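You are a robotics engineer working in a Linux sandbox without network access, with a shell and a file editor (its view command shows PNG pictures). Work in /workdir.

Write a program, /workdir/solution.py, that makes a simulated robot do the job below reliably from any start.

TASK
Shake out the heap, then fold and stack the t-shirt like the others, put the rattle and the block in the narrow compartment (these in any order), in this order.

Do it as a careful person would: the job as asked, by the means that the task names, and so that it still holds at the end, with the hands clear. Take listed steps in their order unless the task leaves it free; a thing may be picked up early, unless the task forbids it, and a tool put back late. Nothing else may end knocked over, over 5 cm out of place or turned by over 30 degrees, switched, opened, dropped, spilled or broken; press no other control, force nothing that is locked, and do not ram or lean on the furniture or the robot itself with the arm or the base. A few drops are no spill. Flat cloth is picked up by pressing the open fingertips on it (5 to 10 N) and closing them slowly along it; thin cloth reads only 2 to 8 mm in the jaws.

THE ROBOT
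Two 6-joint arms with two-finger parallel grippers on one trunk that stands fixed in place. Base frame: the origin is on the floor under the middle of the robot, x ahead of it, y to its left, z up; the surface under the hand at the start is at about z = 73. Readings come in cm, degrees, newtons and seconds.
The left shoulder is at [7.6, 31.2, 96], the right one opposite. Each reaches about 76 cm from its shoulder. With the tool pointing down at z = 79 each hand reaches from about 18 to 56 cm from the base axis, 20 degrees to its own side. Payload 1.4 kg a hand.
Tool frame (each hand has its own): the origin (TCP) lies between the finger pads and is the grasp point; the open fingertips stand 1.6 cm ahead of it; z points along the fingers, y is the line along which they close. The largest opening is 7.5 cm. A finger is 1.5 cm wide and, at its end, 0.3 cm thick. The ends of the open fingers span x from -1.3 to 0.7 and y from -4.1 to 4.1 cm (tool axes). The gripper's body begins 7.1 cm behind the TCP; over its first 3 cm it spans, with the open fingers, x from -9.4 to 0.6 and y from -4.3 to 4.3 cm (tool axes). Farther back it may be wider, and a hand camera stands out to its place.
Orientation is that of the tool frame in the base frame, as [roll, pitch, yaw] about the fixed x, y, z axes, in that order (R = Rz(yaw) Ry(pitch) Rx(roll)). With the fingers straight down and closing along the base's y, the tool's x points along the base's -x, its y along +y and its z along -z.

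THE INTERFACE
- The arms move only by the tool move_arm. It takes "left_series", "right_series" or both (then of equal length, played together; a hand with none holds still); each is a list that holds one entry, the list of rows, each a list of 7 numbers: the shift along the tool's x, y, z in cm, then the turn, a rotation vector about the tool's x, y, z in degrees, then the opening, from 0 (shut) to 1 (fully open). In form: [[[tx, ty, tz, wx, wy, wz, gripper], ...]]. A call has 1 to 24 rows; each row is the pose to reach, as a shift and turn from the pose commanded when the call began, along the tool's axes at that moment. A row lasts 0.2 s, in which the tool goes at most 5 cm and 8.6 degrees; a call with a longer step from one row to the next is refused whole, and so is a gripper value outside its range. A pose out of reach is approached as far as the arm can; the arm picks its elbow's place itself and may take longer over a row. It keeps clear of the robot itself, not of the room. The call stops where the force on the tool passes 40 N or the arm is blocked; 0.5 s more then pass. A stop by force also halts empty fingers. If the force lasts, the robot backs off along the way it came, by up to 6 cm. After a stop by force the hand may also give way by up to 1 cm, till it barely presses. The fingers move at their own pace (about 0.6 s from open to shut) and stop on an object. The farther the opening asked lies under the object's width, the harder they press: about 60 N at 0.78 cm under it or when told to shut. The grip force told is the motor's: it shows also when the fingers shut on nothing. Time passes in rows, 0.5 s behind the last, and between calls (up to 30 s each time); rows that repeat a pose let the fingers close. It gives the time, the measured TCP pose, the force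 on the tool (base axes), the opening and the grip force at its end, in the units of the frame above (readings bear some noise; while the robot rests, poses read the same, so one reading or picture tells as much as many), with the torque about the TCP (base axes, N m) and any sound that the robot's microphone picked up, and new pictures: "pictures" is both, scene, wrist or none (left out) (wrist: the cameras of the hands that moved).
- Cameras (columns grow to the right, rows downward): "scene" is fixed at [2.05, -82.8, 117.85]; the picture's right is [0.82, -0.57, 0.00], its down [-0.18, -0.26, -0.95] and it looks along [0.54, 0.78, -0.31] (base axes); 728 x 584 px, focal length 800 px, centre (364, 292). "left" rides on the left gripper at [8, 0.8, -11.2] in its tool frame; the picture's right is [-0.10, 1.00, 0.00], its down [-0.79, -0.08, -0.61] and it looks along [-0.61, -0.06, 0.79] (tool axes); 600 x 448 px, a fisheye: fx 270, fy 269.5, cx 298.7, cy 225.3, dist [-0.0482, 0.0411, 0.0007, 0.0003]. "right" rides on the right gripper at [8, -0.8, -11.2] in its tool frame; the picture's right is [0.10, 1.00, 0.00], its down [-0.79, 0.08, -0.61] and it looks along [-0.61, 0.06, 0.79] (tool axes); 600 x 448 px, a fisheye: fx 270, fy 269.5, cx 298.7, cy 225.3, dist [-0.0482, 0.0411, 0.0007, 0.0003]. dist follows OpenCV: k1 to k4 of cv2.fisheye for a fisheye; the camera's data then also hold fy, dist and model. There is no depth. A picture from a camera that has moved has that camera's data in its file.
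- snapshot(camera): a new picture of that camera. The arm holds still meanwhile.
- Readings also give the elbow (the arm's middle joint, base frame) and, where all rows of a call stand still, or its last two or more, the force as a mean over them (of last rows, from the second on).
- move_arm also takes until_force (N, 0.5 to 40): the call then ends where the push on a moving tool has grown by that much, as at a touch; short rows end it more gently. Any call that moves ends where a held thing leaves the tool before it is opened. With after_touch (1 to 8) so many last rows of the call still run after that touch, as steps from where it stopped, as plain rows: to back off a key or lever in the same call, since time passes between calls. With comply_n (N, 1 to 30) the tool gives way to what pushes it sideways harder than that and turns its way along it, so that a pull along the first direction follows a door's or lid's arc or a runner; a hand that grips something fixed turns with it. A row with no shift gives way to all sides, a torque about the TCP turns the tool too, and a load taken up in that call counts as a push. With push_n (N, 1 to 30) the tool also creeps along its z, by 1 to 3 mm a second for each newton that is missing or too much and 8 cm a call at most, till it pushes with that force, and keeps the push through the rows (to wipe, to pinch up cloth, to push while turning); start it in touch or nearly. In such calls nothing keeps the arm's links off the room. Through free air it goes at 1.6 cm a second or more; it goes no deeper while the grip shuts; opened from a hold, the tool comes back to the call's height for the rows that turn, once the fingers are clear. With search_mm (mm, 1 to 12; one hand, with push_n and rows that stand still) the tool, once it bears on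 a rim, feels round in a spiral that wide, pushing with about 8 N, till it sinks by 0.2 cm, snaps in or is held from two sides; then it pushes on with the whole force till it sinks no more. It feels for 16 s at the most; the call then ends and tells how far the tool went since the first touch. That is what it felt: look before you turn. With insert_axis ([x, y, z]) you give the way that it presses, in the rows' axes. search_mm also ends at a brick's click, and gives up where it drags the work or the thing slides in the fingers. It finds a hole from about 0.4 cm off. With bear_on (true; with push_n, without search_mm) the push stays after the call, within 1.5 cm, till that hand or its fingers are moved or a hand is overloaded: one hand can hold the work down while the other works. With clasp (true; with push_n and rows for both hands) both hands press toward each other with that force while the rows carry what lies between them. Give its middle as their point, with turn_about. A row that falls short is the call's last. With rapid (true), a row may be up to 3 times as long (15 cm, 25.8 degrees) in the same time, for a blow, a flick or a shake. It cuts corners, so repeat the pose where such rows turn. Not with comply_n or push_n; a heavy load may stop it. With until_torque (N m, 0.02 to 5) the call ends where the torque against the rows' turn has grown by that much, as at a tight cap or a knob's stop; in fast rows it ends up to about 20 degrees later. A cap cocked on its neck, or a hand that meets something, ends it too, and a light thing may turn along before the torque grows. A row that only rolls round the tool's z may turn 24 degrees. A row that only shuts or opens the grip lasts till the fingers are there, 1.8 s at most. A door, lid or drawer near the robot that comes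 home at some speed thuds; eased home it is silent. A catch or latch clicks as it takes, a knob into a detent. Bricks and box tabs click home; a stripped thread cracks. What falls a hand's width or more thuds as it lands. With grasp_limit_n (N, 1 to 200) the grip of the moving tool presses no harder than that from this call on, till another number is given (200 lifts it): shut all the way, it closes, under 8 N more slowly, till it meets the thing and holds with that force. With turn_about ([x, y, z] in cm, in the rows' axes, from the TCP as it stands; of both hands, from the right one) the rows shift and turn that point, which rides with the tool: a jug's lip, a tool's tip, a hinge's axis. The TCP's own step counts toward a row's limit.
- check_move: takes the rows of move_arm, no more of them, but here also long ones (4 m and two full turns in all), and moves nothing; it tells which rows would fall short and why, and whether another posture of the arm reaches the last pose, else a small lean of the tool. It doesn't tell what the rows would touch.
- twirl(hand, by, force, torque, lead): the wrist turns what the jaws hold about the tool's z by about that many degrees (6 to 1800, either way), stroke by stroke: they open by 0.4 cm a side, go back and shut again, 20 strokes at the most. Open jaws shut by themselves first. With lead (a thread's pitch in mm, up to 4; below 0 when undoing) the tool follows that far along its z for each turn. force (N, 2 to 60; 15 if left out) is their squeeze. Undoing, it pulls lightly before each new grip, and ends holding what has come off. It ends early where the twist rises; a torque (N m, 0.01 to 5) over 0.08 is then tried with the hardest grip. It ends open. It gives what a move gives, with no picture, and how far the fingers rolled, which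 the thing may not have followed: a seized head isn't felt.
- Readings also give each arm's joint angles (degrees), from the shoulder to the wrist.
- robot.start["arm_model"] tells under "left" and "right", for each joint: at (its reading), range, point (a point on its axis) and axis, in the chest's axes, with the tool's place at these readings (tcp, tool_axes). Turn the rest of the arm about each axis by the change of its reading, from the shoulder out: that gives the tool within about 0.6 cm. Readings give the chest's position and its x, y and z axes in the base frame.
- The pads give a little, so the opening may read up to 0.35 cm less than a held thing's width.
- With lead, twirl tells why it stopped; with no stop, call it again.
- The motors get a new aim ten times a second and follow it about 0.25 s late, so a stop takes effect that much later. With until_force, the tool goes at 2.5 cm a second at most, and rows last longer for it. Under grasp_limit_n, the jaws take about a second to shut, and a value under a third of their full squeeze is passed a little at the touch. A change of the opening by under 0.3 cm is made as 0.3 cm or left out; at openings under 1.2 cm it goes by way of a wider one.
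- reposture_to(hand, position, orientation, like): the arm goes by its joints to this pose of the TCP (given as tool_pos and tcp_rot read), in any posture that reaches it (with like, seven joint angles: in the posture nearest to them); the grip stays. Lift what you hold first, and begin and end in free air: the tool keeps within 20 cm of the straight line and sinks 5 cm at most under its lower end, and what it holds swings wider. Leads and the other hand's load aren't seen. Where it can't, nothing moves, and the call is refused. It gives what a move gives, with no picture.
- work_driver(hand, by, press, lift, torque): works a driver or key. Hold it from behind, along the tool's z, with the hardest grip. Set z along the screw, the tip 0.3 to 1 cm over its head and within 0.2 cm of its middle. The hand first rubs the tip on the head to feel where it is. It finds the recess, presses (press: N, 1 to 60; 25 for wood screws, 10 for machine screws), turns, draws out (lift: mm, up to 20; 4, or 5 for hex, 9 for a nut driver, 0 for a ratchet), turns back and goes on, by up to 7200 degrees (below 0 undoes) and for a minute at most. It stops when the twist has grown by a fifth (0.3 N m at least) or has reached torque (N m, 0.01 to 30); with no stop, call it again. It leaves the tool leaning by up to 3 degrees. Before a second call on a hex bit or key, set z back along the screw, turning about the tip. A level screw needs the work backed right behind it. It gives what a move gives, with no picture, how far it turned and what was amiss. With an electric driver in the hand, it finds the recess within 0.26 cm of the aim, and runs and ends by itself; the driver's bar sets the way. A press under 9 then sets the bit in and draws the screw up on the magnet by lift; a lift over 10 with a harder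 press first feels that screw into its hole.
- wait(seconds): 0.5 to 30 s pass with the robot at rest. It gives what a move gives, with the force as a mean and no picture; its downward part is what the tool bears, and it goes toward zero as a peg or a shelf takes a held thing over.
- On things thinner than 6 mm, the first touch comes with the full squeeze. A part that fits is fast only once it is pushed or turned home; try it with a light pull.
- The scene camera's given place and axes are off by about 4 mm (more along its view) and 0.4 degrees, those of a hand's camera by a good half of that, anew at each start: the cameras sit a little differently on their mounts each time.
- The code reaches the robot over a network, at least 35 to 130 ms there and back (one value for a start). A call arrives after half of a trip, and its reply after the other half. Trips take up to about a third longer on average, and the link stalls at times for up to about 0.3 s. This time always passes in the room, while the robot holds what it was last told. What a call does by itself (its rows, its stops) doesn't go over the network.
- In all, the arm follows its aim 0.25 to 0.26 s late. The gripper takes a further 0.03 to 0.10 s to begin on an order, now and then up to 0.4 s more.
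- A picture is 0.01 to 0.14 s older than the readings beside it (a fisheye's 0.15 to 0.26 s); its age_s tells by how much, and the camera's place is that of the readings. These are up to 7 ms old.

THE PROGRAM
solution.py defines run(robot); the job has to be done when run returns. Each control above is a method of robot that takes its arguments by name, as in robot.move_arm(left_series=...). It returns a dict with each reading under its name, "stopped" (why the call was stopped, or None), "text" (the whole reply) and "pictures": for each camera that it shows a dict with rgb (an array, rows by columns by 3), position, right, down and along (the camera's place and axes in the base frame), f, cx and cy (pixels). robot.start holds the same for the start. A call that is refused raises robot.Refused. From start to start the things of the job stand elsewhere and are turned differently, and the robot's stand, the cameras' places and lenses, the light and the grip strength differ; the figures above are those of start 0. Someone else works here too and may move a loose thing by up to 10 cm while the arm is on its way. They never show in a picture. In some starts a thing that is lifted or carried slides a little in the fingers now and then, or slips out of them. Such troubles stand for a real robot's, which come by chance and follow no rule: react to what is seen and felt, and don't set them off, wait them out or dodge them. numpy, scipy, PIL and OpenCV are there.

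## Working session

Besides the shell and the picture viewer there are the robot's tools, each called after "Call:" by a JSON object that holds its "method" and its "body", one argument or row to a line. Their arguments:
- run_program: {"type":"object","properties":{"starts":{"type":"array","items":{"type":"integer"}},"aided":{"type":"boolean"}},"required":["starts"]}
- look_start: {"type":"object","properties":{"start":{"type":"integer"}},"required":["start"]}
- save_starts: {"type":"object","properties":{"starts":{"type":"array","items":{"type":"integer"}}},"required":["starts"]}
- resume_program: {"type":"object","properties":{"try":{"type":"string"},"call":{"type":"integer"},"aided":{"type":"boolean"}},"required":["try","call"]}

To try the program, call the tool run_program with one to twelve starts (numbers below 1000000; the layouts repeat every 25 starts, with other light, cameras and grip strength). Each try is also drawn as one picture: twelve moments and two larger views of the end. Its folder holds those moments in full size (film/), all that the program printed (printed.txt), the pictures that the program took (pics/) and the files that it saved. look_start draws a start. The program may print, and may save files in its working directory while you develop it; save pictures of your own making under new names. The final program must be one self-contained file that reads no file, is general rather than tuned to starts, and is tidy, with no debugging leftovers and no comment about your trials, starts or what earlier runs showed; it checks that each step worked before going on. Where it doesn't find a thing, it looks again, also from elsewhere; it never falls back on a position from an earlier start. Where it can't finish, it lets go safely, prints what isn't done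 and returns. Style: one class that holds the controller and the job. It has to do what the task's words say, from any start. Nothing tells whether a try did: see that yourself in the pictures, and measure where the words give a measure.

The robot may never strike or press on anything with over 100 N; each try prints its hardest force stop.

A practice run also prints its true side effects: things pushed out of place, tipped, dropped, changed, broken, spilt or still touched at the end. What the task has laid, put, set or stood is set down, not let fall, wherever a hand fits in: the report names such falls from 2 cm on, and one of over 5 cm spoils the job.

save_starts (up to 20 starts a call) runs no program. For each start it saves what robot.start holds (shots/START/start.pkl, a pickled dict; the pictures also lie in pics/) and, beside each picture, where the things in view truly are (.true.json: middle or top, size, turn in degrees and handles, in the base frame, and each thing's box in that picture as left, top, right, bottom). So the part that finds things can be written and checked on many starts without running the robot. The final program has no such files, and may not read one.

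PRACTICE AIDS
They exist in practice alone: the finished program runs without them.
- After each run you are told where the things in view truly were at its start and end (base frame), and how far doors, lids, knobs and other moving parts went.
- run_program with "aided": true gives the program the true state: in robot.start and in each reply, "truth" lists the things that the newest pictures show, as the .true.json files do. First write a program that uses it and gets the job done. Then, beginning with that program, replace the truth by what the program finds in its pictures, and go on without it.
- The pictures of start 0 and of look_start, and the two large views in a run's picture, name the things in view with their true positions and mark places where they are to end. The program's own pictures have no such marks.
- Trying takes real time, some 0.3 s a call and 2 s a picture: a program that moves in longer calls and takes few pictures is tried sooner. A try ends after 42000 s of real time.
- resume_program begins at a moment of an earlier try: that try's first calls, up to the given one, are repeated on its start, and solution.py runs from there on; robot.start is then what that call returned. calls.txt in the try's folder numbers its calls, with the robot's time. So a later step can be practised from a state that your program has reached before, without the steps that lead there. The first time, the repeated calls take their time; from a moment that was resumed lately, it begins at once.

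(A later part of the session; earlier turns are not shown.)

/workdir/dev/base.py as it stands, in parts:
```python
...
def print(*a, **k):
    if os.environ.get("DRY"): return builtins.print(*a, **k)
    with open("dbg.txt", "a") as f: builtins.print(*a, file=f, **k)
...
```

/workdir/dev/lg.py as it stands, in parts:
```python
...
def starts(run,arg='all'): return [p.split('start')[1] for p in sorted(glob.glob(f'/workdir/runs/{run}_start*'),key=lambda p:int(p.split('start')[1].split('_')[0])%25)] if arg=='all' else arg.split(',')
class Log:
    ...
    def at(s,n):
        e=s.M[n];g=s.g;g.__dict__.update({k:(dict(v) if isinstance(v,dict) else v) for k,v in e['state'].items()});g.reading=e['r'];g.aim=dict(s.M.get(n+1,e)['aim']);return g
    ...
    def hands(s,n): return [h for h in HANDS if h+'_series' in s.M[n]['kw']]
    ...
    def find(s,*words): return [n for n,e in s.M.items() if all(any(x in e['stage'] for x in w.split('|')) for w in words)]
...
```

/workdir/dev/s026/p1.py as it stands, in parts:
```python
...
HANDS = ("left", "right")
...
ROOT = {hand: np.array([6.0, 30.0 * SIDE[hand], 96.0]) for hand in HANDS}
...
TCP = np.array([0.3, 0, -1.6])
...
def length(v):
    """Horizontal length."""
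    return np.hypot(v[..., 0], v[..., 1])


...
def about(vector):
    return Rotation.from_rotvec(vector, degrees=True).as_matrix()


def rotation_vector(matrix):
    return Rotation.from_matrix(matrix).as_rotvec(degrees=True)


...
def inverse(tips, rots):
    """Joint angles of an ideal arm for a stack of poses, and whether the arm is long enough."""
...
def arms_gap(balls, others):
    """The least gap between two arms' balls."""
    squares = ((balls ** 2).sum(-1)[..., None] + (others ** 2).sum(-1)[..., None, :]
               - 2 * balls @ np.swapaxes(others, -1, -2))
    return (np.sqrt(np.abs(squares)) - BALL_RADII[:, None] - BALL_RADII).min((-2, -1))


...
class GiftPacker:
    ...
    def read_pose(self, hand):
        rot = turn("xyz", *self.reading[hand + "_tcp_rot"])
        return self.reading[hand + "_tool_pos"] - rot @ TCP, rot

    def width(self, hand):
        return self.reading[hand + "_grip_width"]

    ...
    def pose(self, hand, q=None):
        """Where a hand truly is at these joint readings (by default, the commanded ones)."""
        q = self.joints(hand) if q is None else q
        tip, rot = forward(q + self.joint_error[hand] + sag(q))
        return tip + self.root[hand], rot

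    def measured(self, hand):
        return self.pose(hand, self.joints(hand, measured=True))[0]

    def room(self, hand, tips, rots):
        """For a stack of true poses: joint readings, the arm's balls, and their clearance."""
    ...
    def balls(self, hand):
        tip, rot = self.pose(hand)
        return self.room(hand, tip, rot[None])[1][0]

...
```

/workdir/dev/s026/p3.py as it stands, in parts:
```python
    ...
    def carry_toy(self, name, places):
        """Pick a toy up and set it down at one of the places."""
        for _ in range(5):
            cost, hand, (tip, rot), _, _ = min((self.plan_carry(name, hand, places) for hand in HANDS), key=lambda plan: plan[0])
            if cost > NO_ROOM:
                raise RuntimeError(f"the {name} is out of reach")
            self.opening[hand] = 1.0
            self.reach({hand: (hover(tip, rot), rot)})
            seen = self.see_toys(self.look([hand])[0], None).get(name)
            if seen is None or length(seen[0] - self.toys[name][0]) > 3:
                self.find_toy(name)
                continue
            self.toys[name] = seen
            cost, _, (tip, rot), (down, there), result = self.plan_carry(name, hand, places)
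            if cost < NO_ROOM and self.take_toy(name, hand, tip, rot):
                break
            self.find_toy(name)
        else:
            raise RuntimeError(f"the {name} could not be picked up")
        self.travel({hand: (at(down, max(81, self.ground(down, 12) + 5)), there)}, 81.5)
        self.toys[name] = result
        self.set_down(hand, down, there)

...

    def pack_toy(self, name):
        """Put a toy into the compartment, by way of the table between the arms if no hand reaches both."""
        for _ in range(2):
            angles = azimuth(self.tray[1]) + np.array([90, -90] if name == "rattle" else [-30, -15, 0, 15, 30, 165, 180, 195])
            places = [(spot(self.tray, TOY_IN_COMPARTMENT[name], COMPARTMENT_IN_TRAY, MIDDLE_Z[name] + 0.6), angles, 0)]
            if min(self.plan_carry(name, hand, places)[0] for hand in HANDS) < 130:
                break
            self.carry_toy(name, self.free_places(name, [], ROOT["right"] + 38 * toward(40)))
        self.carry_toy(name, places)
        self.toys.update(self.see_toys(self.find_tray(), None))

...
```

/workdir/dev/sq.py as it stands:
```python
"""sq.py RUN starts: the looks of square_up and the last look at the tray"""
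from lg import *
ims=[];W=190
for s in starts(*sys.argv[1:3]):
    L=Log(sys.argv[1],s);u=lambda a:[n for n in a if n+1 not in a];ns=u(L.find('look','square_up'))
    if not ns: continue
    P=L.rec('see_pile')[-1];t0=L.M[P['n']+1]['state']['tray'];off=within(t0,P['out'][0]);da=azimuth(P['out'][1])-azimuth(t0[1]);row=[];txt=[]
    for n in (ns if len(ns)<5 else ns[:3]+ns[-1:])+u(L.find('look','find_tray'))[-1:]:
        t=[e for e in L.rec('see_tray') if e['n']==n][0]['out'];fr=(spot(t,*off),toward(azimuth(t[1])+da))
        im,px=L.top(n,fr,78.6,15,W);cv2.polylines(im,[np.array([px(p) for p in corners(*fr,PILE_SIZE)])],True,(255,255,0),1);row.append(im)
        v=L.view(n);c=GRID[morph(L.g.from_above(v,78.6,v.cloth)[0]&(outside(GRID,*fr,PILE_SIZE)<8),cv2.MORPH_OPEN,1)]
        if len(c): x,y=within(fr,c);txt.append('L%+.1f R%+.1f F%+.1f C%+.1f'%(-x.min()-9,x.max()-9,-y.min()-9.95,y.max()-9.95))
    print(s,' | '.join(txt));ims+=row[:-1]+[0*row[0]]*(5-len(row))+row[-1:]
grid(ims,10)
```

View /tmp/v.png

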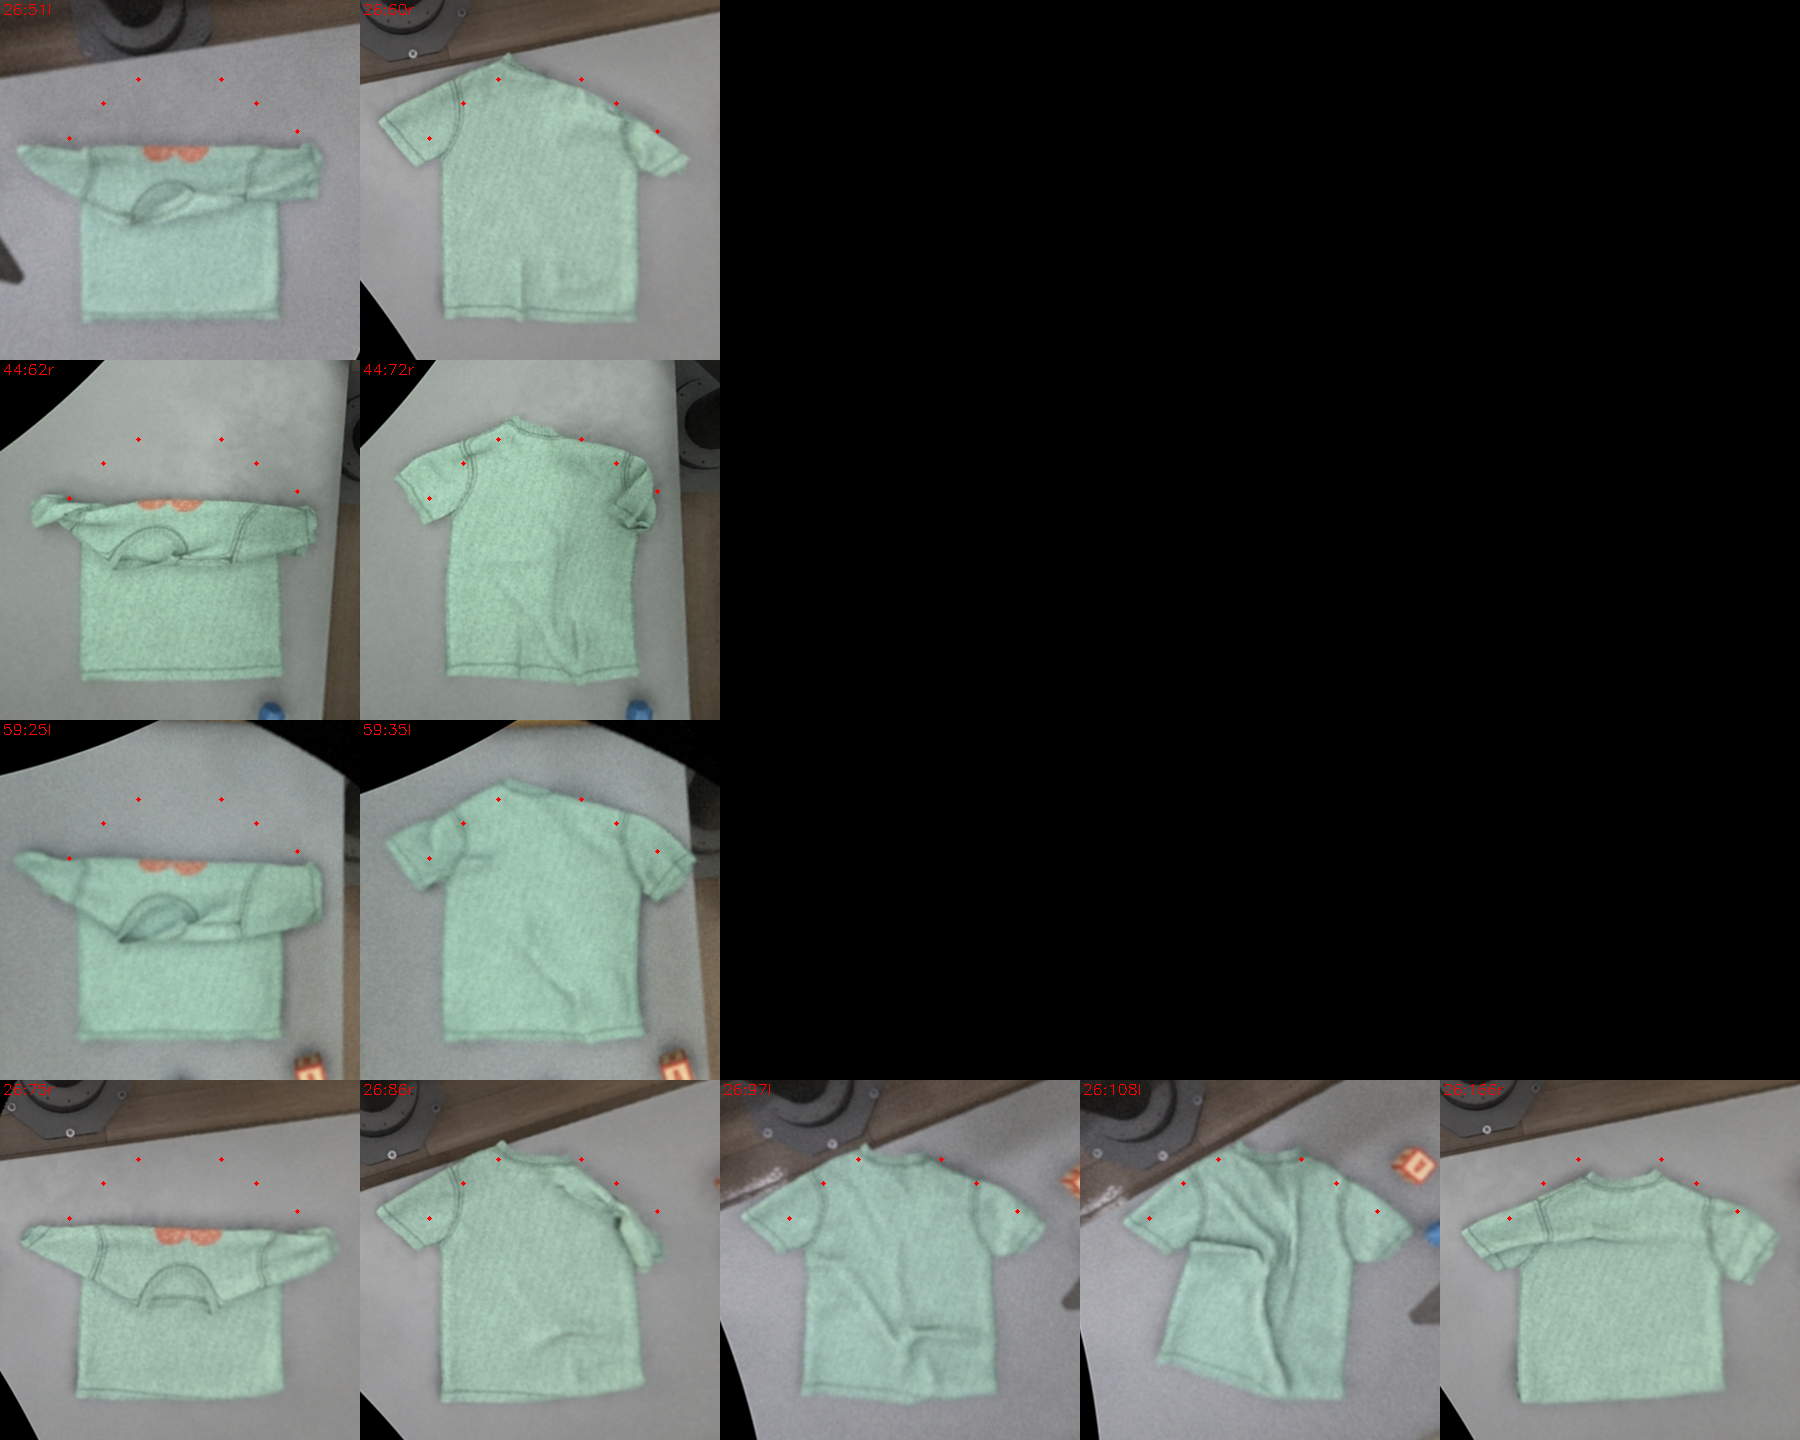

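```bash
cd /workdir/dev; python3 fv.py 021 26; cp /tmp/v.png /tmp/a.png; python3 fv.py 022 44,59; python3 - <<'E'
import cv2,numpy as np
a=cv2.imread('/tmp/a.png');b=cv2.imread('/tmp/v.png');cv2.imwrite('/tmp/v.png',np.vstack([a,b]))
E
grep -l "spread:" ../runs/02*/printed.txt ../runs/01[5-9]*/printed.txt | while read f; do echo $f; grep "spread:\|Not done" $f | cut -c1-110; done
```

```text
../runs/022_start51/printed.txt
spread: the shirt does not lie open
spread: the shirt does not lie open
spread: a move was stopped: stopped in row 4 (left hand): the force on the tool passed its limit at 40 N (the 
spread: the shirt did not fall open
Not done: folding and stacking the shirt neatly (the shirt did not fall open).
../runs/023_start13/printed.txt
spread: the shirt does not lie open
spread: the shirt does not lie open
spread: the shirt does not lie open
spread: the shirt did not fall open
Not done: folding and stacking the shirt neatly (the shirt did not fall open).
../runs/023_start26/printed.txt
spread: the shirt does not lie open
spread: the cloth could not be pinched
spread: the cloth could not be pinched
spread: the shirt does not lie open
Not done: folding and stacking the shirt neatly (the shirt does not lie open).
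../runs/023_start51/printed.txt
spread: the cloth could not be pinched
spread: the cloth could not be pinched
spread: the cloth could not be pinched
spread: the cloth could not be pinched
Not done: folding and stacking the shirt neatly (the cloth could not be pinched).
../runs/023_start59/printed.txt
spread: the shirt is not in view
spread: the shirt is not in view
spread: the shirt is not in view
spread: the shirt is not in view
Not done: folding and stacking the shirt neatly (the shirt is not in view).
../runs/024_start84/printed.txt
spread: the shirt does not lie open
spread: the shirt does not lie open
spread: the shirt does not lie open
spread: the shirt does not lie open
Not done: folding and stacking the shirt neatly (the shirt does not lie open).
../runs/025_start134/printed.txt
spread: the shirt did not fall open
../runs/025_start55/printed.txt
spread: the shirt does not lie open
spread: the shirt does not lie open
spread: the shirt does not lie open
spread: the shirt does not lie open
Not done: folding and stacking the shirt neatly (the shirt does not lie open).Traceback (most recent call last):
  File "<stdin>", line 2, in <module>
    return _nx.concatenate(arrs, 0, dtype=dtype, casting=casting)
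           ~~~~~~~~~~~~~~~^^^^^^^^^^^^^^^^^^^^^^^^^^^^^^^^^^^^^^^
ValueError: all the input array dimensions except for the concatenation axis must match exactly, but along dimension 1, the array at index 0 has size 1360 and the array at index 1 has size 1700
```

View /tmp/v.png

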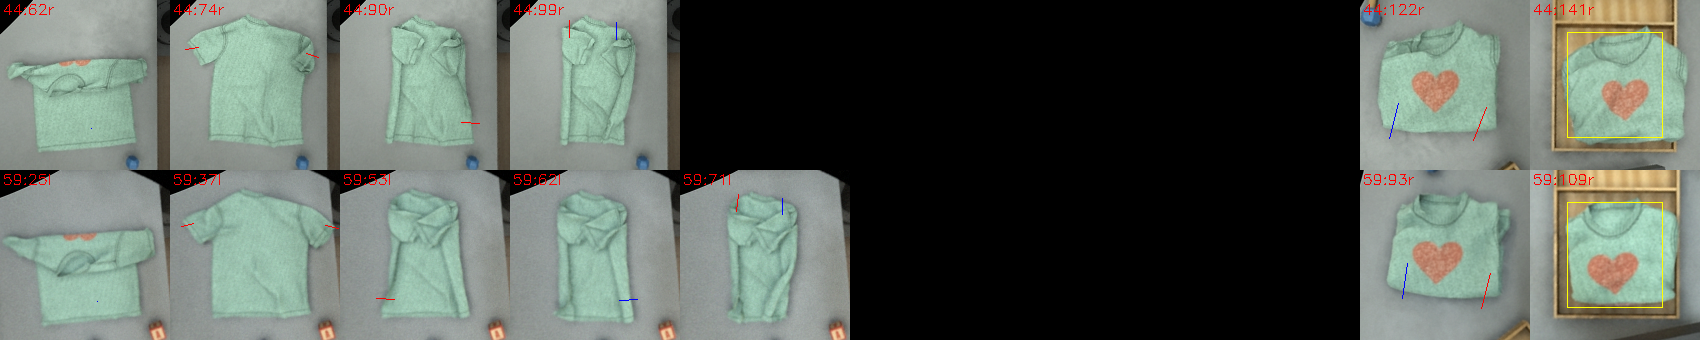

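```bash
cd /workdir/dev; python3 sq.py 026 all; python3 - <<'E'
from lg import *
for s in starts('026'):
    L=Log('026',s);ns=L.find('set_down');groups=[]
    for n in ns:
        if groups and n==groups[-1][-1]+1: groups[-1].append(n)
        else: groups.append([n])
    for G in groups:
        h=L.hands(G[0])[0];o=[]
        for n in G[1:-2]:
            g=L.at(n);o.append(f"{g.measured(h)[2]:.1f}({g.measured(h)[2]-g.pose(h)[0][2]:+.1f})")
        if s=='53' or len(o)<4: print(s,G[0],h,'pack' if 'pack_toy' in L.M[G[0]]['stage'] else 'room',L.at(G[0]).width(h),' '.join(o))
E
```

```text
50 L+2.3 R+1.5 F+1.4 C-1.6 | L+1.7 R+1.1 F+1.1 C-1.3 | L+1.2 R+1.4 F+1.4 C-1.3 | L+1.1 R+1.2 F+1.2 C-1.0
53 L-0.4 R+0.9 F+3.1 C-1.8 | L-0.3 R+1.0 F+2.4 C-1.5 | L-0.4 R+0.9 F+2.0 C-1.7 | L-0.4 R+1.0 F+2.1 C-1.8 | L-0.6 R+1.3 F+2.0 C-1.7
54 L-1.0 R+1.8 F+1.4 C-0.8 | L-0.6 R+1.0 F+1.7 C-0.9 | L-0.6 R+0.9 F+1.7 C-1.1 | L-0.6 R+0.9 F+1.7 C-0.9 | L-0.5 R+1.0 F+1.6 C-0.9
55 L+0.0 R+1.3 F-0.8 C+0.6 | L+0.0 R+1.0 F-0.7 C+0.6 | L-0.2 R+1.1 F-1.3 C+0.8
81 L+1.7 R+1.1 F+2.3 C+1.0 | L+1.4 R+1.1 F+2.3 C+1.0 | L+1.1 R+1.2 F+1.9 C+0.8 | L+1.4 R+1.2 F+2.3 C+1.0 | L+1.6 R+1.0 F+2.6 C+0.7
58 L-0.1 R+1.7 F+2.7 C+0.1 | L-0.1 R+1.8 F+3.0 C+0.2 | L+0.2 R+1.1 F+2.9 C+0.1 | L+0.2 R+1.0 F+2.9 C+0.2 | L+0.1 R+1.0 F+2.8 C+0.1
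37 L+0.2 R+1.4 F+1.1 C-0.8 | L+0.3 R+1.2 F+1.1 C-0.8 | L+0.1 R+1.1 F+0.7 C-1.0
65 L-0.4 R+1.5 F-0.3 C+1.1 | L-0.1 R+0.7 F-0.4 C+1.0 | L+0.0 R+1.0 F-0.2 C+0.8
41 L+1.0 R+1.2 F+1.4 C-1.4 | L+1.7 R+0.8 F+1.1 C-1.4 | L+1.1 R+0.6 F+1.2 C-1.3 | L+1.1 R+1.4 F+0.9 C-0.9
42 L+1.2 R+1.9 F-1.2 C+0.5 | L+1.0 R+1.6 F-1.1 C+0.6 | L+1.4 R+1.2 F-1.2 C+0.5 | L+1.7 R+1.1 F-1.3 C+0.6
95 L+0.4 R+0.5 F+0.1 C-1.3 | L+0.5 R+0.5 F+0.4 C-1.4
46 L+1.9 R+1.4 F+1.3 C+0.3 | L+0.6 R+1.7 F+1.3 C+0.1 | L+0.8 R+1.8 F+1.2 C+0.1 | L+0.8 R+1.5 F+1.3 C+0.2 | L+0.6 R+1.3 F+1.2 C-0.2
53 21 left room 3.72 77.9(-0.1) 75.5(+0.2) 74.8(+0.2) 74.2(+0.1) 73.7(+0.1) 73.6(+0.4)
53 40 right room 1.14 77.9(+1.1) 75.0(+0.9)
53 156 left pack 3.69 78.2(-0.1) 75.9(+0.4) 75.3(+0.4) 74.7(+0.3) 74.1(+0.3) 73.7(+0.3)
53 173 right pack 3.72 78.7(+0.8) 76.0(+0.8)
53 190 right pack 1.17 78.5(+1.0) 75.9(+1.1)
54 171 left pack 3.74 77.7(-0.1) 75.4(+0.4) 75.4(+0.9)
41 29 right room 1.14 77.8(+0.3) 76.0(+1.3)
```

View /tmp/v.png

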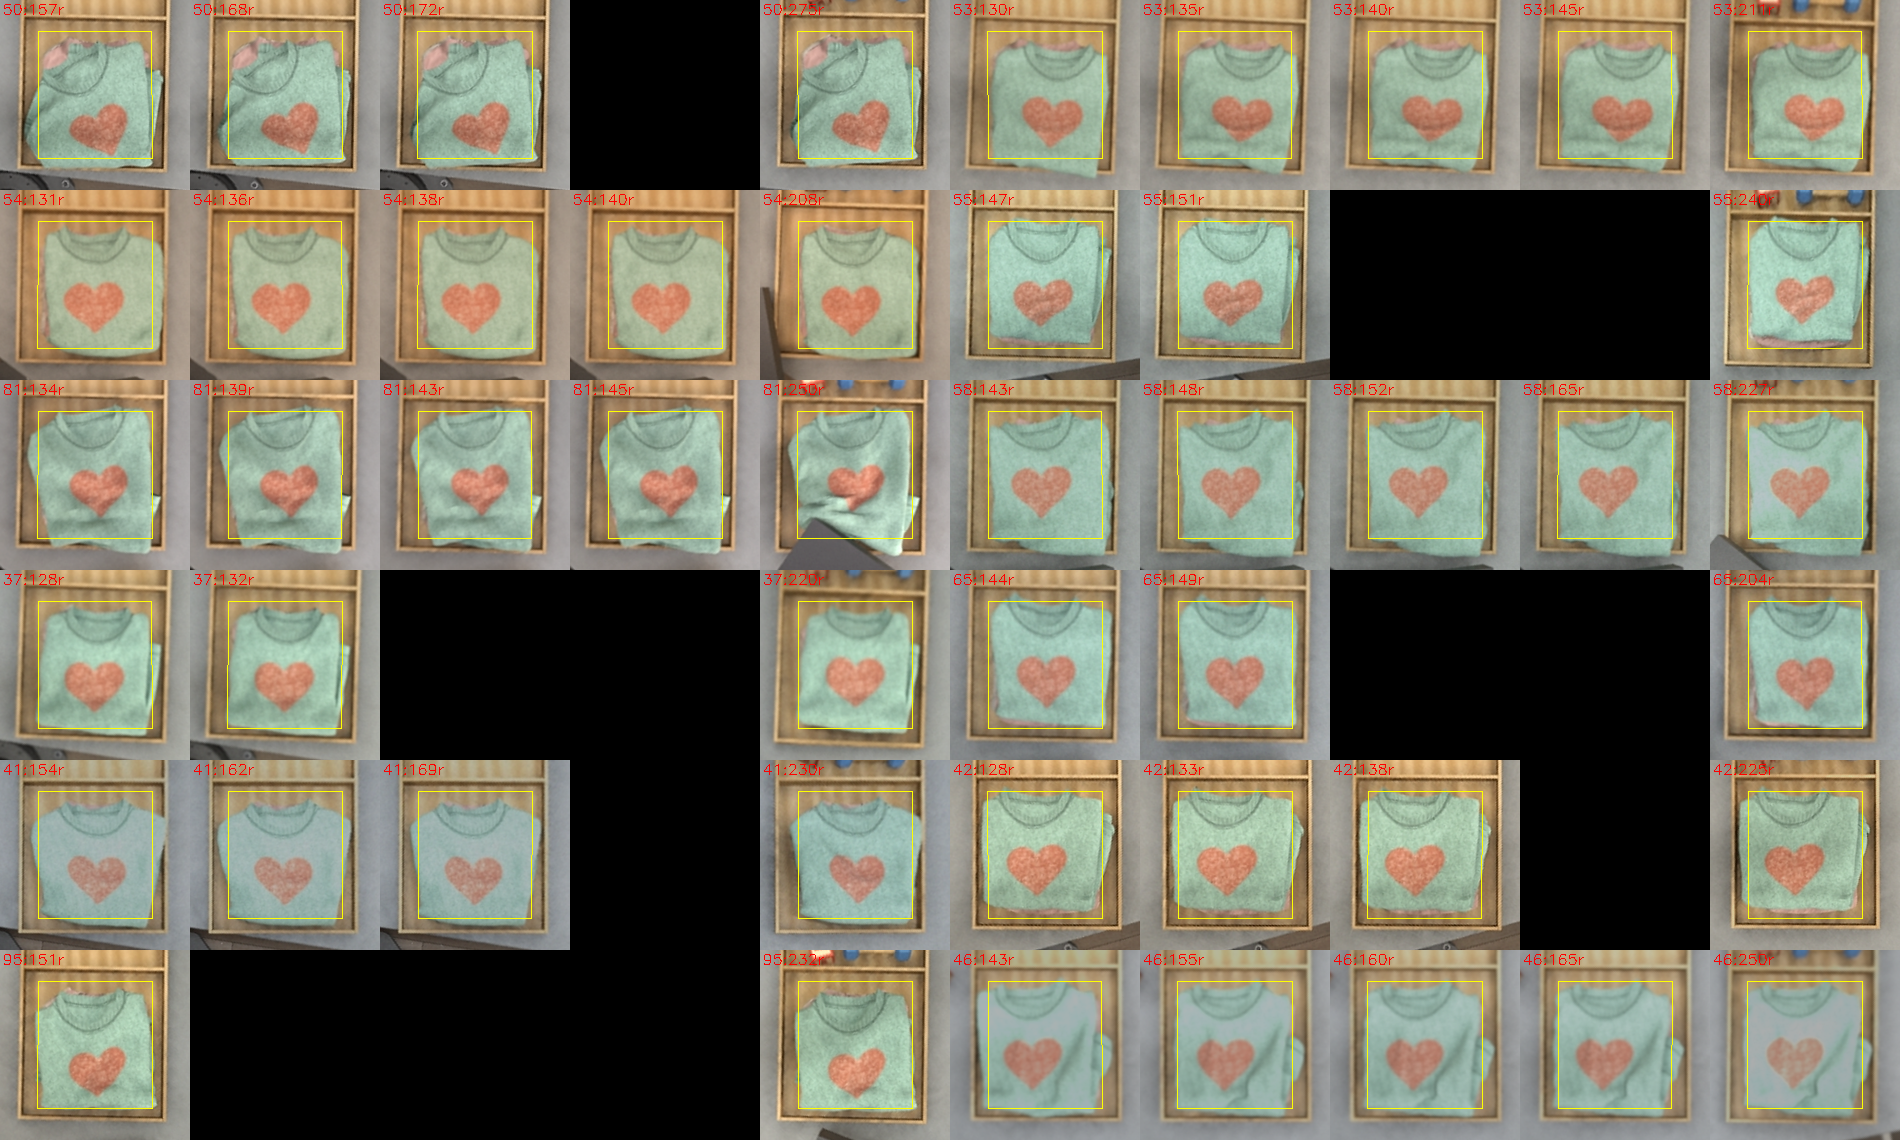

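```bash
cd /workdir/dev; python3 - <<'E'
from lg import *
L=Log('026','53')
o=[]
for n in sorted(L.M):
    g=L.at(n);d=g.read_pose('right')[0]-g.aim['right'][0]
    if L.M[n]['stage'][-1] in('travel',) and 'right' in L.hands(n): o.append(f"{n}:{d[2]:+.1f}")
print(' '.join(o))
for run in ('025','026'):
  for s in starts(run):
    L=Log(run,s);r=f'{run} {s:>3}'
    for h in HANDS:
        D=[]
        for n in sorted(L.M):
            if L.M[n]['stage'][-1]=='travel' and h in L.hands(n):
                g=L.at(n);D.append([length(g.aim[h][0]-ROOT[h]),(g.read_pose(h)[0]-g.aim[h][0])[2]])
        D=np.array(D);far=D[D[:,0]>40,1];r+=f' {h} near {np.median(D[D[:,0]<30,1]):+.2f} far {np.median(far):+.2f} [{far.min():+.1f},{far.max():+.1f}]'
    print(r)
E
```

```text
1:+0.1 3:+0.1 5:-0.1 7:-0.1 9:-0.0 11:-0.2 30:+0.1 37:-0.8 38:+0.0 39:+0.3 45:+0.4 47:+0.5 56:+0.4 58:+0.3 66:+0.7 70:+0.4 77:+0.5 97:+0.1 104:+0.5 106:+0.7 115:+0.6 117:+0.5 119:-0.0 129:+0.3 131:+0.4 134:+0.3 136:+0.7 139:+0.4 141:+0.6 144:+0.3 146:+0.4 148:+0.6 165:+0.3 172:+0.8 178:+0.7 180:+0.0 181:+0.0 188:+0.0 189:+0.0 195:+0.8 196:+0.9 198:+0.9 200:+0.0 201:+0.0 210:-0.2
025  50 left near +0.09 far +0.07 [-0.6,+0.3] right near +0.02 far +0.04 [-0.4,+1.5]
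025 152 left near +0.06 far +0.05 [-0.5,+0.4] right near -0.05 far +0.08 [-0.1,+0.3]
025  55 left near -0.00 far +0.09 [-0.5,+0.4] right near -0.04 far +0.03 [-0.2,+0.5]
025 106 left near -0.03 far +0.13 [-0.3,+0.3] right near -0.08 far +0.17 [-0.5,+0.3]
025 134 left near +0.03 far +0.14 [-0.5,+0.9] right near +0.02 far +0.13 [-0.2,+0.9]
025 109 left near +0.01 far +0.13 [-0.5,+0.5] right near -0.27 far -0.13 [-0.7,+0.5]
025  63 left near +0.08 far +0.29 [+0.1,+0.6] right near -0.09 far +0.11 [-0.2,+0.4]
025  65 left near -0.04 far +0.21 [+0.0,+0.3] right near -0.04 far -0.00 [-0.6,+0.3]
025  42 left near -0.07 far +0.05 [-0.5,+0.3] right near -0.00 far +0.04 [-0.2,+0.6]
025  94 left near +0.01 far +0.19 [-0.8,+0.4] right near -0.05 far +0.08 [-0.4,+0.4]
025  95 left near +0.02 far +0.24 [-0.5,+0.6] right near +0.01 far +0.07 [-0.4,+0.5]
025  46 left near +0.02 far +0.12 [-0.4,+0.3] right near +0.00 far +0.10 [-0.4,+0.4]
026  50 left near -0.01 far +0.05 [-0.4,+0.3] right near -0.05 far +0.11 [-0.6,+0.4]
026  53 left near +0.09 far +0.13 [-0.1,+0.4] right near +0.49 far +0.01 [-0.8,+0.8]
026  54 left near +0.06 far +0.28 [-0.8,+0.5] right near -0.05 far +0.18 [-0.4,+0.5]
026  55 left near -0.03 far +0.17 [-0.0,+0.4] right near +0.04 far +0.09 [-0.3,+0.6]
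026  81 left near +0.02 far +0.23 [-0.9,+0.6] right near +0.02 far +0.09 [-0.3,+0.5]
026  58 left near +0.04 far +0.17 [-0.1,+0.3] right near +0.07 far +0.13 [-0.2,+0.4]
026  37 left near -0.01 far -0.02 [-0.4,+0.3] right near +0.05 far +0.18 [+0.0,+0.4]
026  65 left near +0.04 far +0.03 [-0.1,+0.2] right near -0.05 far +0.01 [-0.4,+0.3]
026  41 left near +0.02 far +0.17 [-0.1,+0.2] right near -0.05 far -0.03 [-0.9,+0.4]
026  42 left near -0.04 far +0.02 [-0.5,+0.5] right near +0.01 far +0.11 [-0.3,+0.5]
026  95 left near +0.02 far +0.23 [-0.5,+0.6] right near -0.04 far +0.07 [-0.5,+0.4]
026  46 left near +0.01 far +0.15 [-0.4,+0.3] right near -0.02 far +0.07 [-0.8,+0.3]
```

```bash
cd /workdir/dev; cat > t16.py <<'E'
"""t16.py RUNS: aim resets"""
from lg import *
A=[]
for run in sys.argv[1].split(','):
  for s in starts(run):
    L=Log(run,s);o=[]
    for n in sorted(L.M)[:-1]:
        e=L.M[n];g=L.at(n)
        for h in L.hands(n):
            t0,r0=e['aim'][h];row=np.array(e['kw'][h+'_series'][0][-1]);r=r0@about(row[3:6]);t=t0+r0@(row[:3]+TCP)-r@TCP
            rd=g.read_pose(h);d=np.linalg.norm(rd[0]-t);a=np.linalg.norm(rotation_vector(rd[1]@r.T))
            reset=np.linalg.norm(g.aim[h][0]-t)>1e-4;short=any('out of reach' in k and k.startswith(h) for k in e['r']);cut=e['r']['stopped'] or any('out of reach' in k for k in e['r'])
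            if reset: o.append(f"{n}{h[0]}:{'STOP' if e['r']['stopped'] else 'short' if short else 'other' if cut else 'REGAIN'}:{e['stage'][-1][:6]}({d:.1f},{a:.1f})")
            elif e['stage'][-1]=='travel': A.append((d,a))
    if o: print(run,s,' '.join(o))
A=np.array(A);print(len(A),np.round(np.percentile(A,[50,90,99,99.9],axis=0),2).tolist())
E
python3 t16.py 024,025,026
```

```text
024 76 217r:STOP:travel(36.3,81.0)
024 53 38r:REGAIN:travel(1.2,1.3) 107r:REGAIN:travel(1.1,1.5)
024 54 121l:short:jaws(2.9,4.7) 124l:REGAIN:travel(1.2,0.7) 183l:REGAIN:travel(1.1,1.0) 193l:REGAIN:travel(1.1,1.4) 205l:REGAIN:travel(1.6,1.9)
024 58 161r:short:travel(2.6,4.5) 162r:short:travel(2.6,4.5) 163r:short:travel(2.6,4.5) 172r:short:travel(1.5,2.5) 173r:short:travel(1.5,2.6) 174r:short:travel(1.5,2.6)
024 84 32l:REGAIN:travel(1.4,1.6) 42l:REGAIN:travel(1.0,2.1)
024 64 146l:STOP:shift(0.5,0.5)
024 66 38r:REGAIN:travel(1.1,1.3) 68r:REGAIN:travel(1.3,1.2) 134r:REGAIN:travel(1.2,1.0) 159r:REGAIN:travel(1.2,1.0) 192r:REGAIN:travel(1.0,1.0)
024 69 173r:short:travel(1.4,3.1) 174r:short:travel(1.2,3.1) 175r:short:travel(1.2,3.1) 185r:short:travel(1.1,2.0) 186r:short:travel(1.1,2.0) 187r:short:travel(1.1,2.0)
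025 50 108l:STOP:turn_o(0.8,1.3) 108r:STOP:turn_o(6.4,9.5) 117l:other:travel(0.3,0.7) 117r:short:travel(1.9,5.8) 118r:REGAIN:travel(3.1,5.1) 127r:REGAIN:travel(1.1,2.1)
025 106 172l:REGAIN:travel(1.1,1.2)
025 134 196l:STOP:travel(26.1,178.8)
025 109 30r:REGAIN:travel(1.2,2.9) 33r:REGAIN:travel(2.0,2.9)
025 65 140r:short:jaws(1.7,3.3)
025 46 112l:STOP:jaws(4.5,8.9) 112r:STOP:jaws(4.3,7.4) 119l:REGAIN:travel(1.3,2.7) 133r:REGAIN:travel(1.1,1.9)
026 50 77r:STOP:brush(3.9,7.7) 80l:REGAIN:travel(0.6,4.3) 94r:REGAIN:travel(1.0,1.3) 122r:REGAIN:travel(1.3,1.1) 126l:STOP:turn_o(0.7,1.6) 126r:STOP:turn_o(2.4,4.6) 145r:REGAIN:travel(1.2,1.5) 181l:STOP:shift(0.5,0.4) 250r:REGAIN:travel(1.0,1.1)
026 53 38r:REGAIN:travel(1.2,1.1) 180r:REGAIN:travel(1.5,1.2) 188r:REGAIN:travel(1.2,0.4) 200r:REGAIN:travel(1.2,0.5)
026 95 162r:STOP:travel(43.1,1.6)
2648 [[0.27, 0.45], [0.49, 0.75], [0.91, 1.38], [1.04, 1.92]]
```

```bash
cd /workdir/dev; cat ../runs/026_start50/printed.txt | cut -c1-200; python3 - <<'E'
from lg import *
L=Log('026','50')
for n in range(74,82):
    e=L.M[n];g=L.at(n);o=f"{n} {e['stage'][-2:]} {L.hands(n)}"
    for h in HANDS:
        rd=g.read_pose(h);o+=f" | {h[0]} d{rd[0]-g.aim[h][0]} a{rotation_vector(rd[1]@g.aim[h][1].T)} F{np.array(e['r'][h+'_force'])}"
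    print(o,e['r']['stopped'])
for n in (126,181): print(L.M[n]['stage'],L.M[n]['r']['stopped'])
L=Log('026','95');print(L.M[162]['stage'],L.M[162]['r']['stopped'])
E
```

```text
pack_toys: a move was stopped: stopped in row 4 (left hand): the held thing left the tool; the commanded pose is now the measured one
74 ['reach', 'travel'] ['left', 'right'] | l d[ 0.  -0.1  0.2] a[ 0.2 -0.3 -0. ] F[-1.2  0.6  1.4] | r d[ 0.  -0.1 -0. ] a[-0.2  0.1 -0.6] F[-1.6 -1.2  0.9] None
75 ['brush', 'lower'] ['left'] | l d[ 1.7 -0.8  2.8] a[-2.4 -3.3 -0.3] F[1.2 0.6 6.4] | r d[ 0.  -0.1 -0. ] a[-0.1  0.2 -0.6] F[-0.3 -0.4 -0.2] None
76 ['smooth', 'brush'] ['right'] | l d[ 1.6 -0.8  2.8] a[-2.4 -3.2 -0.4] F[-0.7  1.1  5.4] | r d[ 0.4 -0.1  0.4] a[ 0.  -0.2 -0.5] F[ 2.   1.8 -0.6] None
77 ['smooth', 'brush'] ['right'] | l d[ 1.9 -1.   3.2] a[-3.2 -3.9 -0.5] F[ 1.2  0.  -0.6] | r d[0. 0. 0.] a[0. 0. 0.] F[-0.4  0.  -0.1] stopped in row 18 (right hand): the arm was blocked (hand on something outside); the commanded pose is now the measured one
78 ['smooth', 'brush'] ['right'] | l d[ 1.9 -1.   3.1] a[-3.2 -3.9 -0.5] F[ 1.1 -0.4  0.9] | r d[ 0.2 -0.1  0.2] a[-0.  -1.7 -0.7] F[ 0.8  2.  -1.6] None
79 ['brush', 'shift'] ['left'] | l d[ 0.9 -0.7  2.5] a[-2.9 -2.5 -0.6] F[-2.9 -0.2  0.4] | r d[ 0.2 -0.   0.1] a[-0.1 -1.7 -0.8] F[0.5 0.6 0.5] None
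80 ['reach', 'travel'] ['left', 'right'] | l d[0. 0. 0.] a[0. 0. 0.] F[ 0.9  0.2 -0.6] | r d[-0.8 -0.1 -0.4] a[-0.2 -1.1 -1. ] F[-0.4 -1.6 -2.3] None
81 ['reach', 'travel'] ['left', 'right'] | l d[-0.2  0.1 -0.2] a[-0.3  0.4 -0.1] F[0.5 0.6 1.3] | r d[-0.7 -0.2 -0.2] a[ 0.  -1.2 -1. ] F[-0.3  0.4 -0.3] None
['fold', 'turn_over'] stopped in row 18 (right hand): the arm was blocked; the commanded pose is now the measured one
['pack_toys', 'pack_toy', 'carry_toy', 'take_toy', 'shift'] stopped in row 4 (left hand): the held thing left the tool; the commanded pose is now the measured one
['pack_toys', 'pack_toy', 'carry_toy', 'travel'] stopped in row 4 (right hand): the held thing left the tool; the commanded pose is now the measured one
```

```bash
cd /workdir/dev; cat > t17.py <<'E'
"""t17.py run:start:n ...: rows of a move as joints"""
from lg import *
for a in sys.argv[1:]:
    run,s,n=a.split(':');n=int(n);L=Log(run,s);e=L.M[n];g=L.at(n);print(a,e['stage'],e['r']['stopped'],'t',e['r']['clock']-L.M[n-1]['r']['clock'])
    rows={}
    for h in L.hands(n):
        t0,r0=e['aim'][h];rows[h]=[]
        for row in np.array(e['kw'][h+'_series'][0]):
            r=r0@about(row[3:6]);t=t0+r0@(row[:3]+TCP)-r@TCP;q=inverse(t-ROOT[h],r[None])[0][0];p,R=g.pose(h,q);_,b,gap=g.room(h,p,R[None]);rows[h].append((q,p,b[0],gap[0]))
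    N=len(rows[h])
    for i in range(max(0,N-8),N):
        o=f'{i+1}'
        for h in rows: o+=f' {h[0]} q{np.round(rows[h][i][0]).astype(int)} p{rows[h][i][1]} g{rows[h][i][3]:.1f}'
        B=[rows[h][i][2] if h in rows else g.balls(h) for h in HANDS];print(o,f'apart {arms_gap(*B):.1f}')
    for h in rows: print(' read',h,np.array(e['r'][h+'_joint angles']),g.measured(h),np.array(e['r'][h+'_force']))
E
python3 t17.py 026:50:126 025:50:108 026:50:77
```

```text
026:50:126 ['fold', 'turn_over'] stopped in row 18 (right hand): the arm was blocked; the commanded pose is now the measured one t 5.200000000000017
11 l q[ -6  41  80  47 -46 -81] p[52.2 14.6 85.6] g12.6 r q[35 43 79 13 30 37] p[51.2  8.1 85.5] g12.7 apart 5.1
12 l q[ -6  45  74  46 -46 -82] p[54.8 14.6 85.5] g11.7 r q[34 46 74 12 27 32] p[53.9  8.  85.4] g12.1 apart 5.1
13 l q[ -5  49  70  44 -47 -82] p[57.3 14.6 84.8] g10.7 r q[32 50 70 10 27 32] p[56.6  8.  84.7] g11.4 apart 5.4
14 l q[ -5  54  65  41 -47 -82] p[59.8 14.5 83.8] g9.8 r q[31 55 66  7 29 33] p[59.2  7.9 83.7] g10.2 apart 5.9
15 l q[ -5  58  59  38 -46 -77] p[62.  14.6 82.5] g8.7 r q[30 61 58  8 29 34] p[61.6  7.9 82.4] g8.6 apart 5.8
16 l q[ -5  63  53  36 -44 -67] p[63.7 14.6 80.9] g7.7 r q[29 67 49 11 30 35] p[63.5  7.8 80.8] g7.0 apart 5.2
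17 l q[ -6  68  48  35 -43 -62] p[65.  14.5 78.9] g6.0 r q[28 74 40 13 30 36] p[64.8  7.8 78.8] g5.0 apart 5.0
18 l q[ -5  74  43  35 -43 -62] p[65.8 14.5 76.2] g3.3 r q[28 80 33 14 30 36] p[65.7  7.8 76.2] g2.4 apart 4.9
 read left [  5.4  73.3   0.   44.5  34.9  46.3 -62.3] [65.1 14.3 76.1] [-3.7  0.2  0.1]
 read right [ 27.9  77.8   0.   36.4   9.   57.7 -36.2] [66.   8.9 78.2] [-1.2  0.4 -1.4]
025:50:108 ['fold', 'turn_over'] stopped in row 17 (right hand): the arm was blocked; the commanded pose is now the measured one t 4.800000000000011
10 l q[ -9  40  80  57 -37 -92] p[49.2 15.6 85.1] g13.2 r q[38 38 82 27 21 35] p[46.3  4.4 85. ] g13.7 apart 5.8
11 l q[ -9  43  75  55 -38 -92] p[51.7 15.1 84.9] g12.6 r q[35 42 75 30 23 37] p[48.9  3.8 84.8] g13.0 apart 6.1
12 l q[ -9  46  72  52 -38 -92] p[54.1 14.7 84.3] g12.0 r q[33 47 67 34 24 39] p[51.4  3.3 84.3] g12.2 apart 6.2
13 l q[ -9  50  69  49 -38 -92] p[56.3 14.2 83.3] g11.3 r q[31 53 59 37 24 41] p[53.9  2.8 83.3] g11.2 apart 6.1
14 l q[ -9  54  64  46 -38 -92] p[58.6 13.8 82. ] g10.4 r q[29 59 50 41 25 43] p[56.1  2.3 82. ] g10.0 apart 6.2
15 l q[ -9  61  55  48 -38 -92] p[60.5 13.5 80.2] g8.9 r q[28 67 40 44 26 44] p[58.1  1.9 80.2] g8.6 apart 6.1
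16 l q[ -9  67  48  48 -38 -92] p[61.8 13.2 77.9] g7.6 r q[27 73 32 45 26 45] p[59.4  1.6 77.9] g-99.0 apart 6.2
17 l q[ -9  72  44  47 -38 -92] p[62.5 13.1 75.3] g5.6 r q[27 79 26 45 26 46] p[60.1  1.5 75.3] g-99.0 apart 6.2
 read left [  9.2  72.3   0.   43.4  49.2  51.3 -91.4] [62.  12.5 75.5] [0.9 0.1 0.4]
 read right [ 27.1  73.4   0.   29.3  38.2  62.6 -45.4] [62.5  3.8 80.4] [-2.5  0.2  1.3]
026:50:77 ['smooth', 'brush'] stopped in row 18 (right hand): the arm was blocked (hand on something outside); the commanded pose is now the measured one t 4.800000000000011
11 r q[ 55  73  71 -34  26 -44] p[37.3 29.5 74.2] g-0.1 apart 4.4
12 r q[ 58  75  68 -36  22 -50] p[36.1 31.6 74.3] g0.1 apart 4.7
13 r q[ 60  76  67 -37  18 -53] p[35.  33.3 74.7] g0.2 apart 4.8
14 r q[ 61  73  70 -40  16 -46] p[34.9 33.4 75.8] g-0.1 apart 4.0
15 r q[ 62  71  72 -42  14 -39] p[34.9 33.5 76.9] g-0.2 apart 3.4
16 r q[ 63  69  75 -44  11 -31] p[34.9 33.5 78. ] g-0.3 apart 3.1
17 r q[ 64  67  78 -46   9 -24] p[35.  33.4 79.1] g-0.2 apart 3.1
18 r q[ 65  65  80 -49   7 -17] p[35.  33.2 80.2] g0.1 apart 3.4
 read right [ 66.7  65.2   0.   80.3 -46.9  80.9  22.7] [31.4 34.1 79.3] [-0.4  0.  -0.1]
```

```bash
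cd /workdir/dev; cat t10.py; python3 t10.py 025,026; cat sq.py
```

```text
from lg import *
def tr(L,n):
    T=L.truth(n,'narrow');a=toward(T['yaw']+90);return at(np.array(T['top'])-COMPARTMENT_IN_TRAY*a,0),a
for run in sys.argv[1].split(','):
  for s in starts(run):
    L=Log(run,s);ST=L.rec('see_tray');H=[e for e in ST if 'take_stock' in e['stage']][-1];E=ST[-1]
    n0=[n for n in L.find('look','take_stock','view_of')];n0=[n for n in n0 if n+1 not in n0][0]
    v=L.view(n0);g=L.at(H['n']+1);one=g.see_tray([v]);t0,t1=tr(L,n0),tr(L,E['n']);d=t1[0]-t0[0]
    P=L.truth(n0,'folded');pc=np.array(within(t0,np.array(P['centre'])))
    stack=lambda t:perimeter(corners(spot(t,*pc),t[1],PILE_SIZE),80)
    print(run,s,int(s)%25,'true %.1f'%length(d),'errA',(E['out'][0]-H['out'][0]-d)[:2],'errB',(E['out'][0]-one[0]-d)[:2] if one else None,'turn %.0f %.0f'%(azimuth(t1[1])-azimuth(t0[1]),azimuth(E['out'][1])-azimuth(H['out'][1])),'pile',pc,'gap %.1f -> %.1f'%tuple(outside(stack(t),*BEAM_OUTLINE).min() for t in (t0,t1)))
025 50 0 true 0.0 errA [-0.2 -0.1] errB [ 0.3 -0.1] turn 0 -0 pile [ 0.3 -4.8] gap 17.9 -> 17.9
025 152 2 true 0.4 errA [-0.   0.2] errB [ 0. -0.] turn 0 -0 pile [ 0.3 -4.8] gap 6.3 -> 6.6
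025 55 5 true 0.0 errA [-0.5  0.2] errB [-0.2  0. ] turn 0 -1 pile [ 0.5 -4.8] gap 22.3 -> 22.3
025 106 6 true 3.8 errA [ 0.1 -0.1] errB [-0.2  0.1] turn -3 -3 pile [ 0.3 -4.9] gap -6.0 -> -3.1
025 134 9 true 3.4 errA [-0.   0.1] errB [-0.   0.1] turn -23 -22 pile [ 0.2 -4.8] gap -11.3 -> -4.8
025 109 9 true 3.8 errA [0.1 0.3] errB [-0.4  0. ] turn -23 -22 pile [ 0.2 -4.8] gap -11.3 -> -4.4
025 63 13 true 3.3 errA [-0.3  0.1] errB [-0.4  0.1] turn 0 1 pile [ 0.2 -4.8] gap -1.6 -> 0.8
025 65 15 true 1.0 errA [-0.6 -0.2] errB [-0.5 -0.2] turn 0 0 pile [ 0.3 -4.8] gap 9.3 -> 9.3
025 42 17 true 0.5 errA [0.  0.3] errB [-0.2 -0.1] turn 0 1 pile [ 0.3 -4.8] gap 20.9 -> 20.4
025 94 19 true 0.2 errA [0.4 0.3] errB [-0.   0.1] turn -1 0 pile [ 0.3 -4.8] gap 8.9 -> 8.7
025 95 20 true 4.7 errA [-0.3  0.5] errB [-0.   0.2] turn 3 3 pile [ 0.4 -4.8] gap -1.6 -> 2.2
025 46 21 true 0.6 errA [-0.6  0.8] errB [-0.   0.4] turn 0 -0 pile [ 0.5 -4.8] gap 8.1 -> 8.8
026 50 0 true 0.8 errA [-0.4 -0.1] errB [-0.1 -0.1] turn -1 -0 pile [ 0.3 -4.8] gap 17.9 -> 17.3
026 53 3 true 0.6 errA [0.  0.2] errB [-0.1  0.2] turn -1 -1 pile [ 0.4 -4.9] gap 10.7 -> 10.9
026 54 4 true 1.9 errA [0.3 0.3] errB [0.3 0.2] turn 26 26 pile [ 0.4 -4.9] gap -4.2 -> 1.8
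026 55 5 true 0.3 errA [-0.3  0.3] errB [-0.1  0. ] turn -1 -1 pile [ 0.5 -4.8] gap 22.3 -> 22.2
026 81 6 true 4.1 errA [0.6 0.2] errB [-0.2 -0. ] turn -2 -2 pile [ 0.3 -4.9] gap -6.0 -> -2.9
026 58 8 true 2.0 errA [0.4 0.2] errB [0.2 0. ] turn 1 1 pile [ 0.4 -4.9] gap -0.8 -> 1.1
026 37 12 true 0.7 errA [-0.   0.2] errB [-0.1  0.1] turn 1 1 pile [ 0.4 -4.8] gap 21.5 -> 20.7
026 65 15 true 0.9 errA [-0.2 -0.3] errB [-0. -0.] turn 0 0 pile [ 0.3 -4.8] gap 9.3 -> 9.2
026 41 16 true 0.4 errA [0.1 0.1] errB [-0.2 -0. ] turn 0 -0 pile [ 0.3 -4.9] gap 22.2 -> 22.0
026 42 17 true 0.6 errA [0.2 0.2] errB [0. 0.] turn 1 1 pile [ 0.3 -4.8] gap 20.9 -> 20.4
026 95 20 true 4.6 errA [-0.4  0.6] errB [-0.1  0.3] turn -1 -2 pile [ 0.4 -4.8] gap -1.6 -> 2.3
026 46 21 true 0.0 errA [-0.4  0.5] errB [0.3 0. ] turn -1 -1 pile [ 0.5 -4.8] gap 8.1 -> 8.3
"""sq.py RUN starts: the looks of square_up and the last look at the tray"""
from lg import *
ims=[];W=190
for s in starts(*sys.argv[1:3]):
    L=Log(sys.argv[1],s);u=lambda a:[n for n in a if n+1 not in a];ns=u(L.find('look','square_up'))
    if not ns: continue
    P=L.rec('see_pile')[-1];t0=L.M[P['n']+1]['state']['tray'];off=within(t0,P['out'][0]);da=azimuth(P['out'][1])-azimuth(t0[1]);row=[];txt=[]
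    for n in (ns if len(ns)<5 else ns[:3]+ns[-1:])+u(L.find('look','find_tray'))[-1:]:
        t=[e for e in L.rec('see_tray') if e['n']==n][0]['out'];fr=(spot(t,*off),toward(azimuth(t[1])+da))
        im,px=L.top(n,fr,78.6,15,W);cv2.polylines(im,[np.array([px(p) for p in corners(*fr,PILE_SIZE)])],True,(255,255,0),1);row.append(im)
        v=L.view(n);c=GRID[morph(L.g.from_above(v,78.6,v.cloth)[0]&(outside(GRID,*fr,PILE_SIZE)<8),cv2.MORPH_OPEN,1)]
        if len(c): x,y=within(fr,c);txt.append('L%+.1f R%+.1f F%+.1f C%+.1f'%(-x.min()-9,x.max()-9,-y.min()-9.95,y.max()-9.95))
    print(s,' | '.join(txt));ims+=row[:-1]+[0*row[0]]*(5-len(row))+row[-1:]
grid(ims,10)
```

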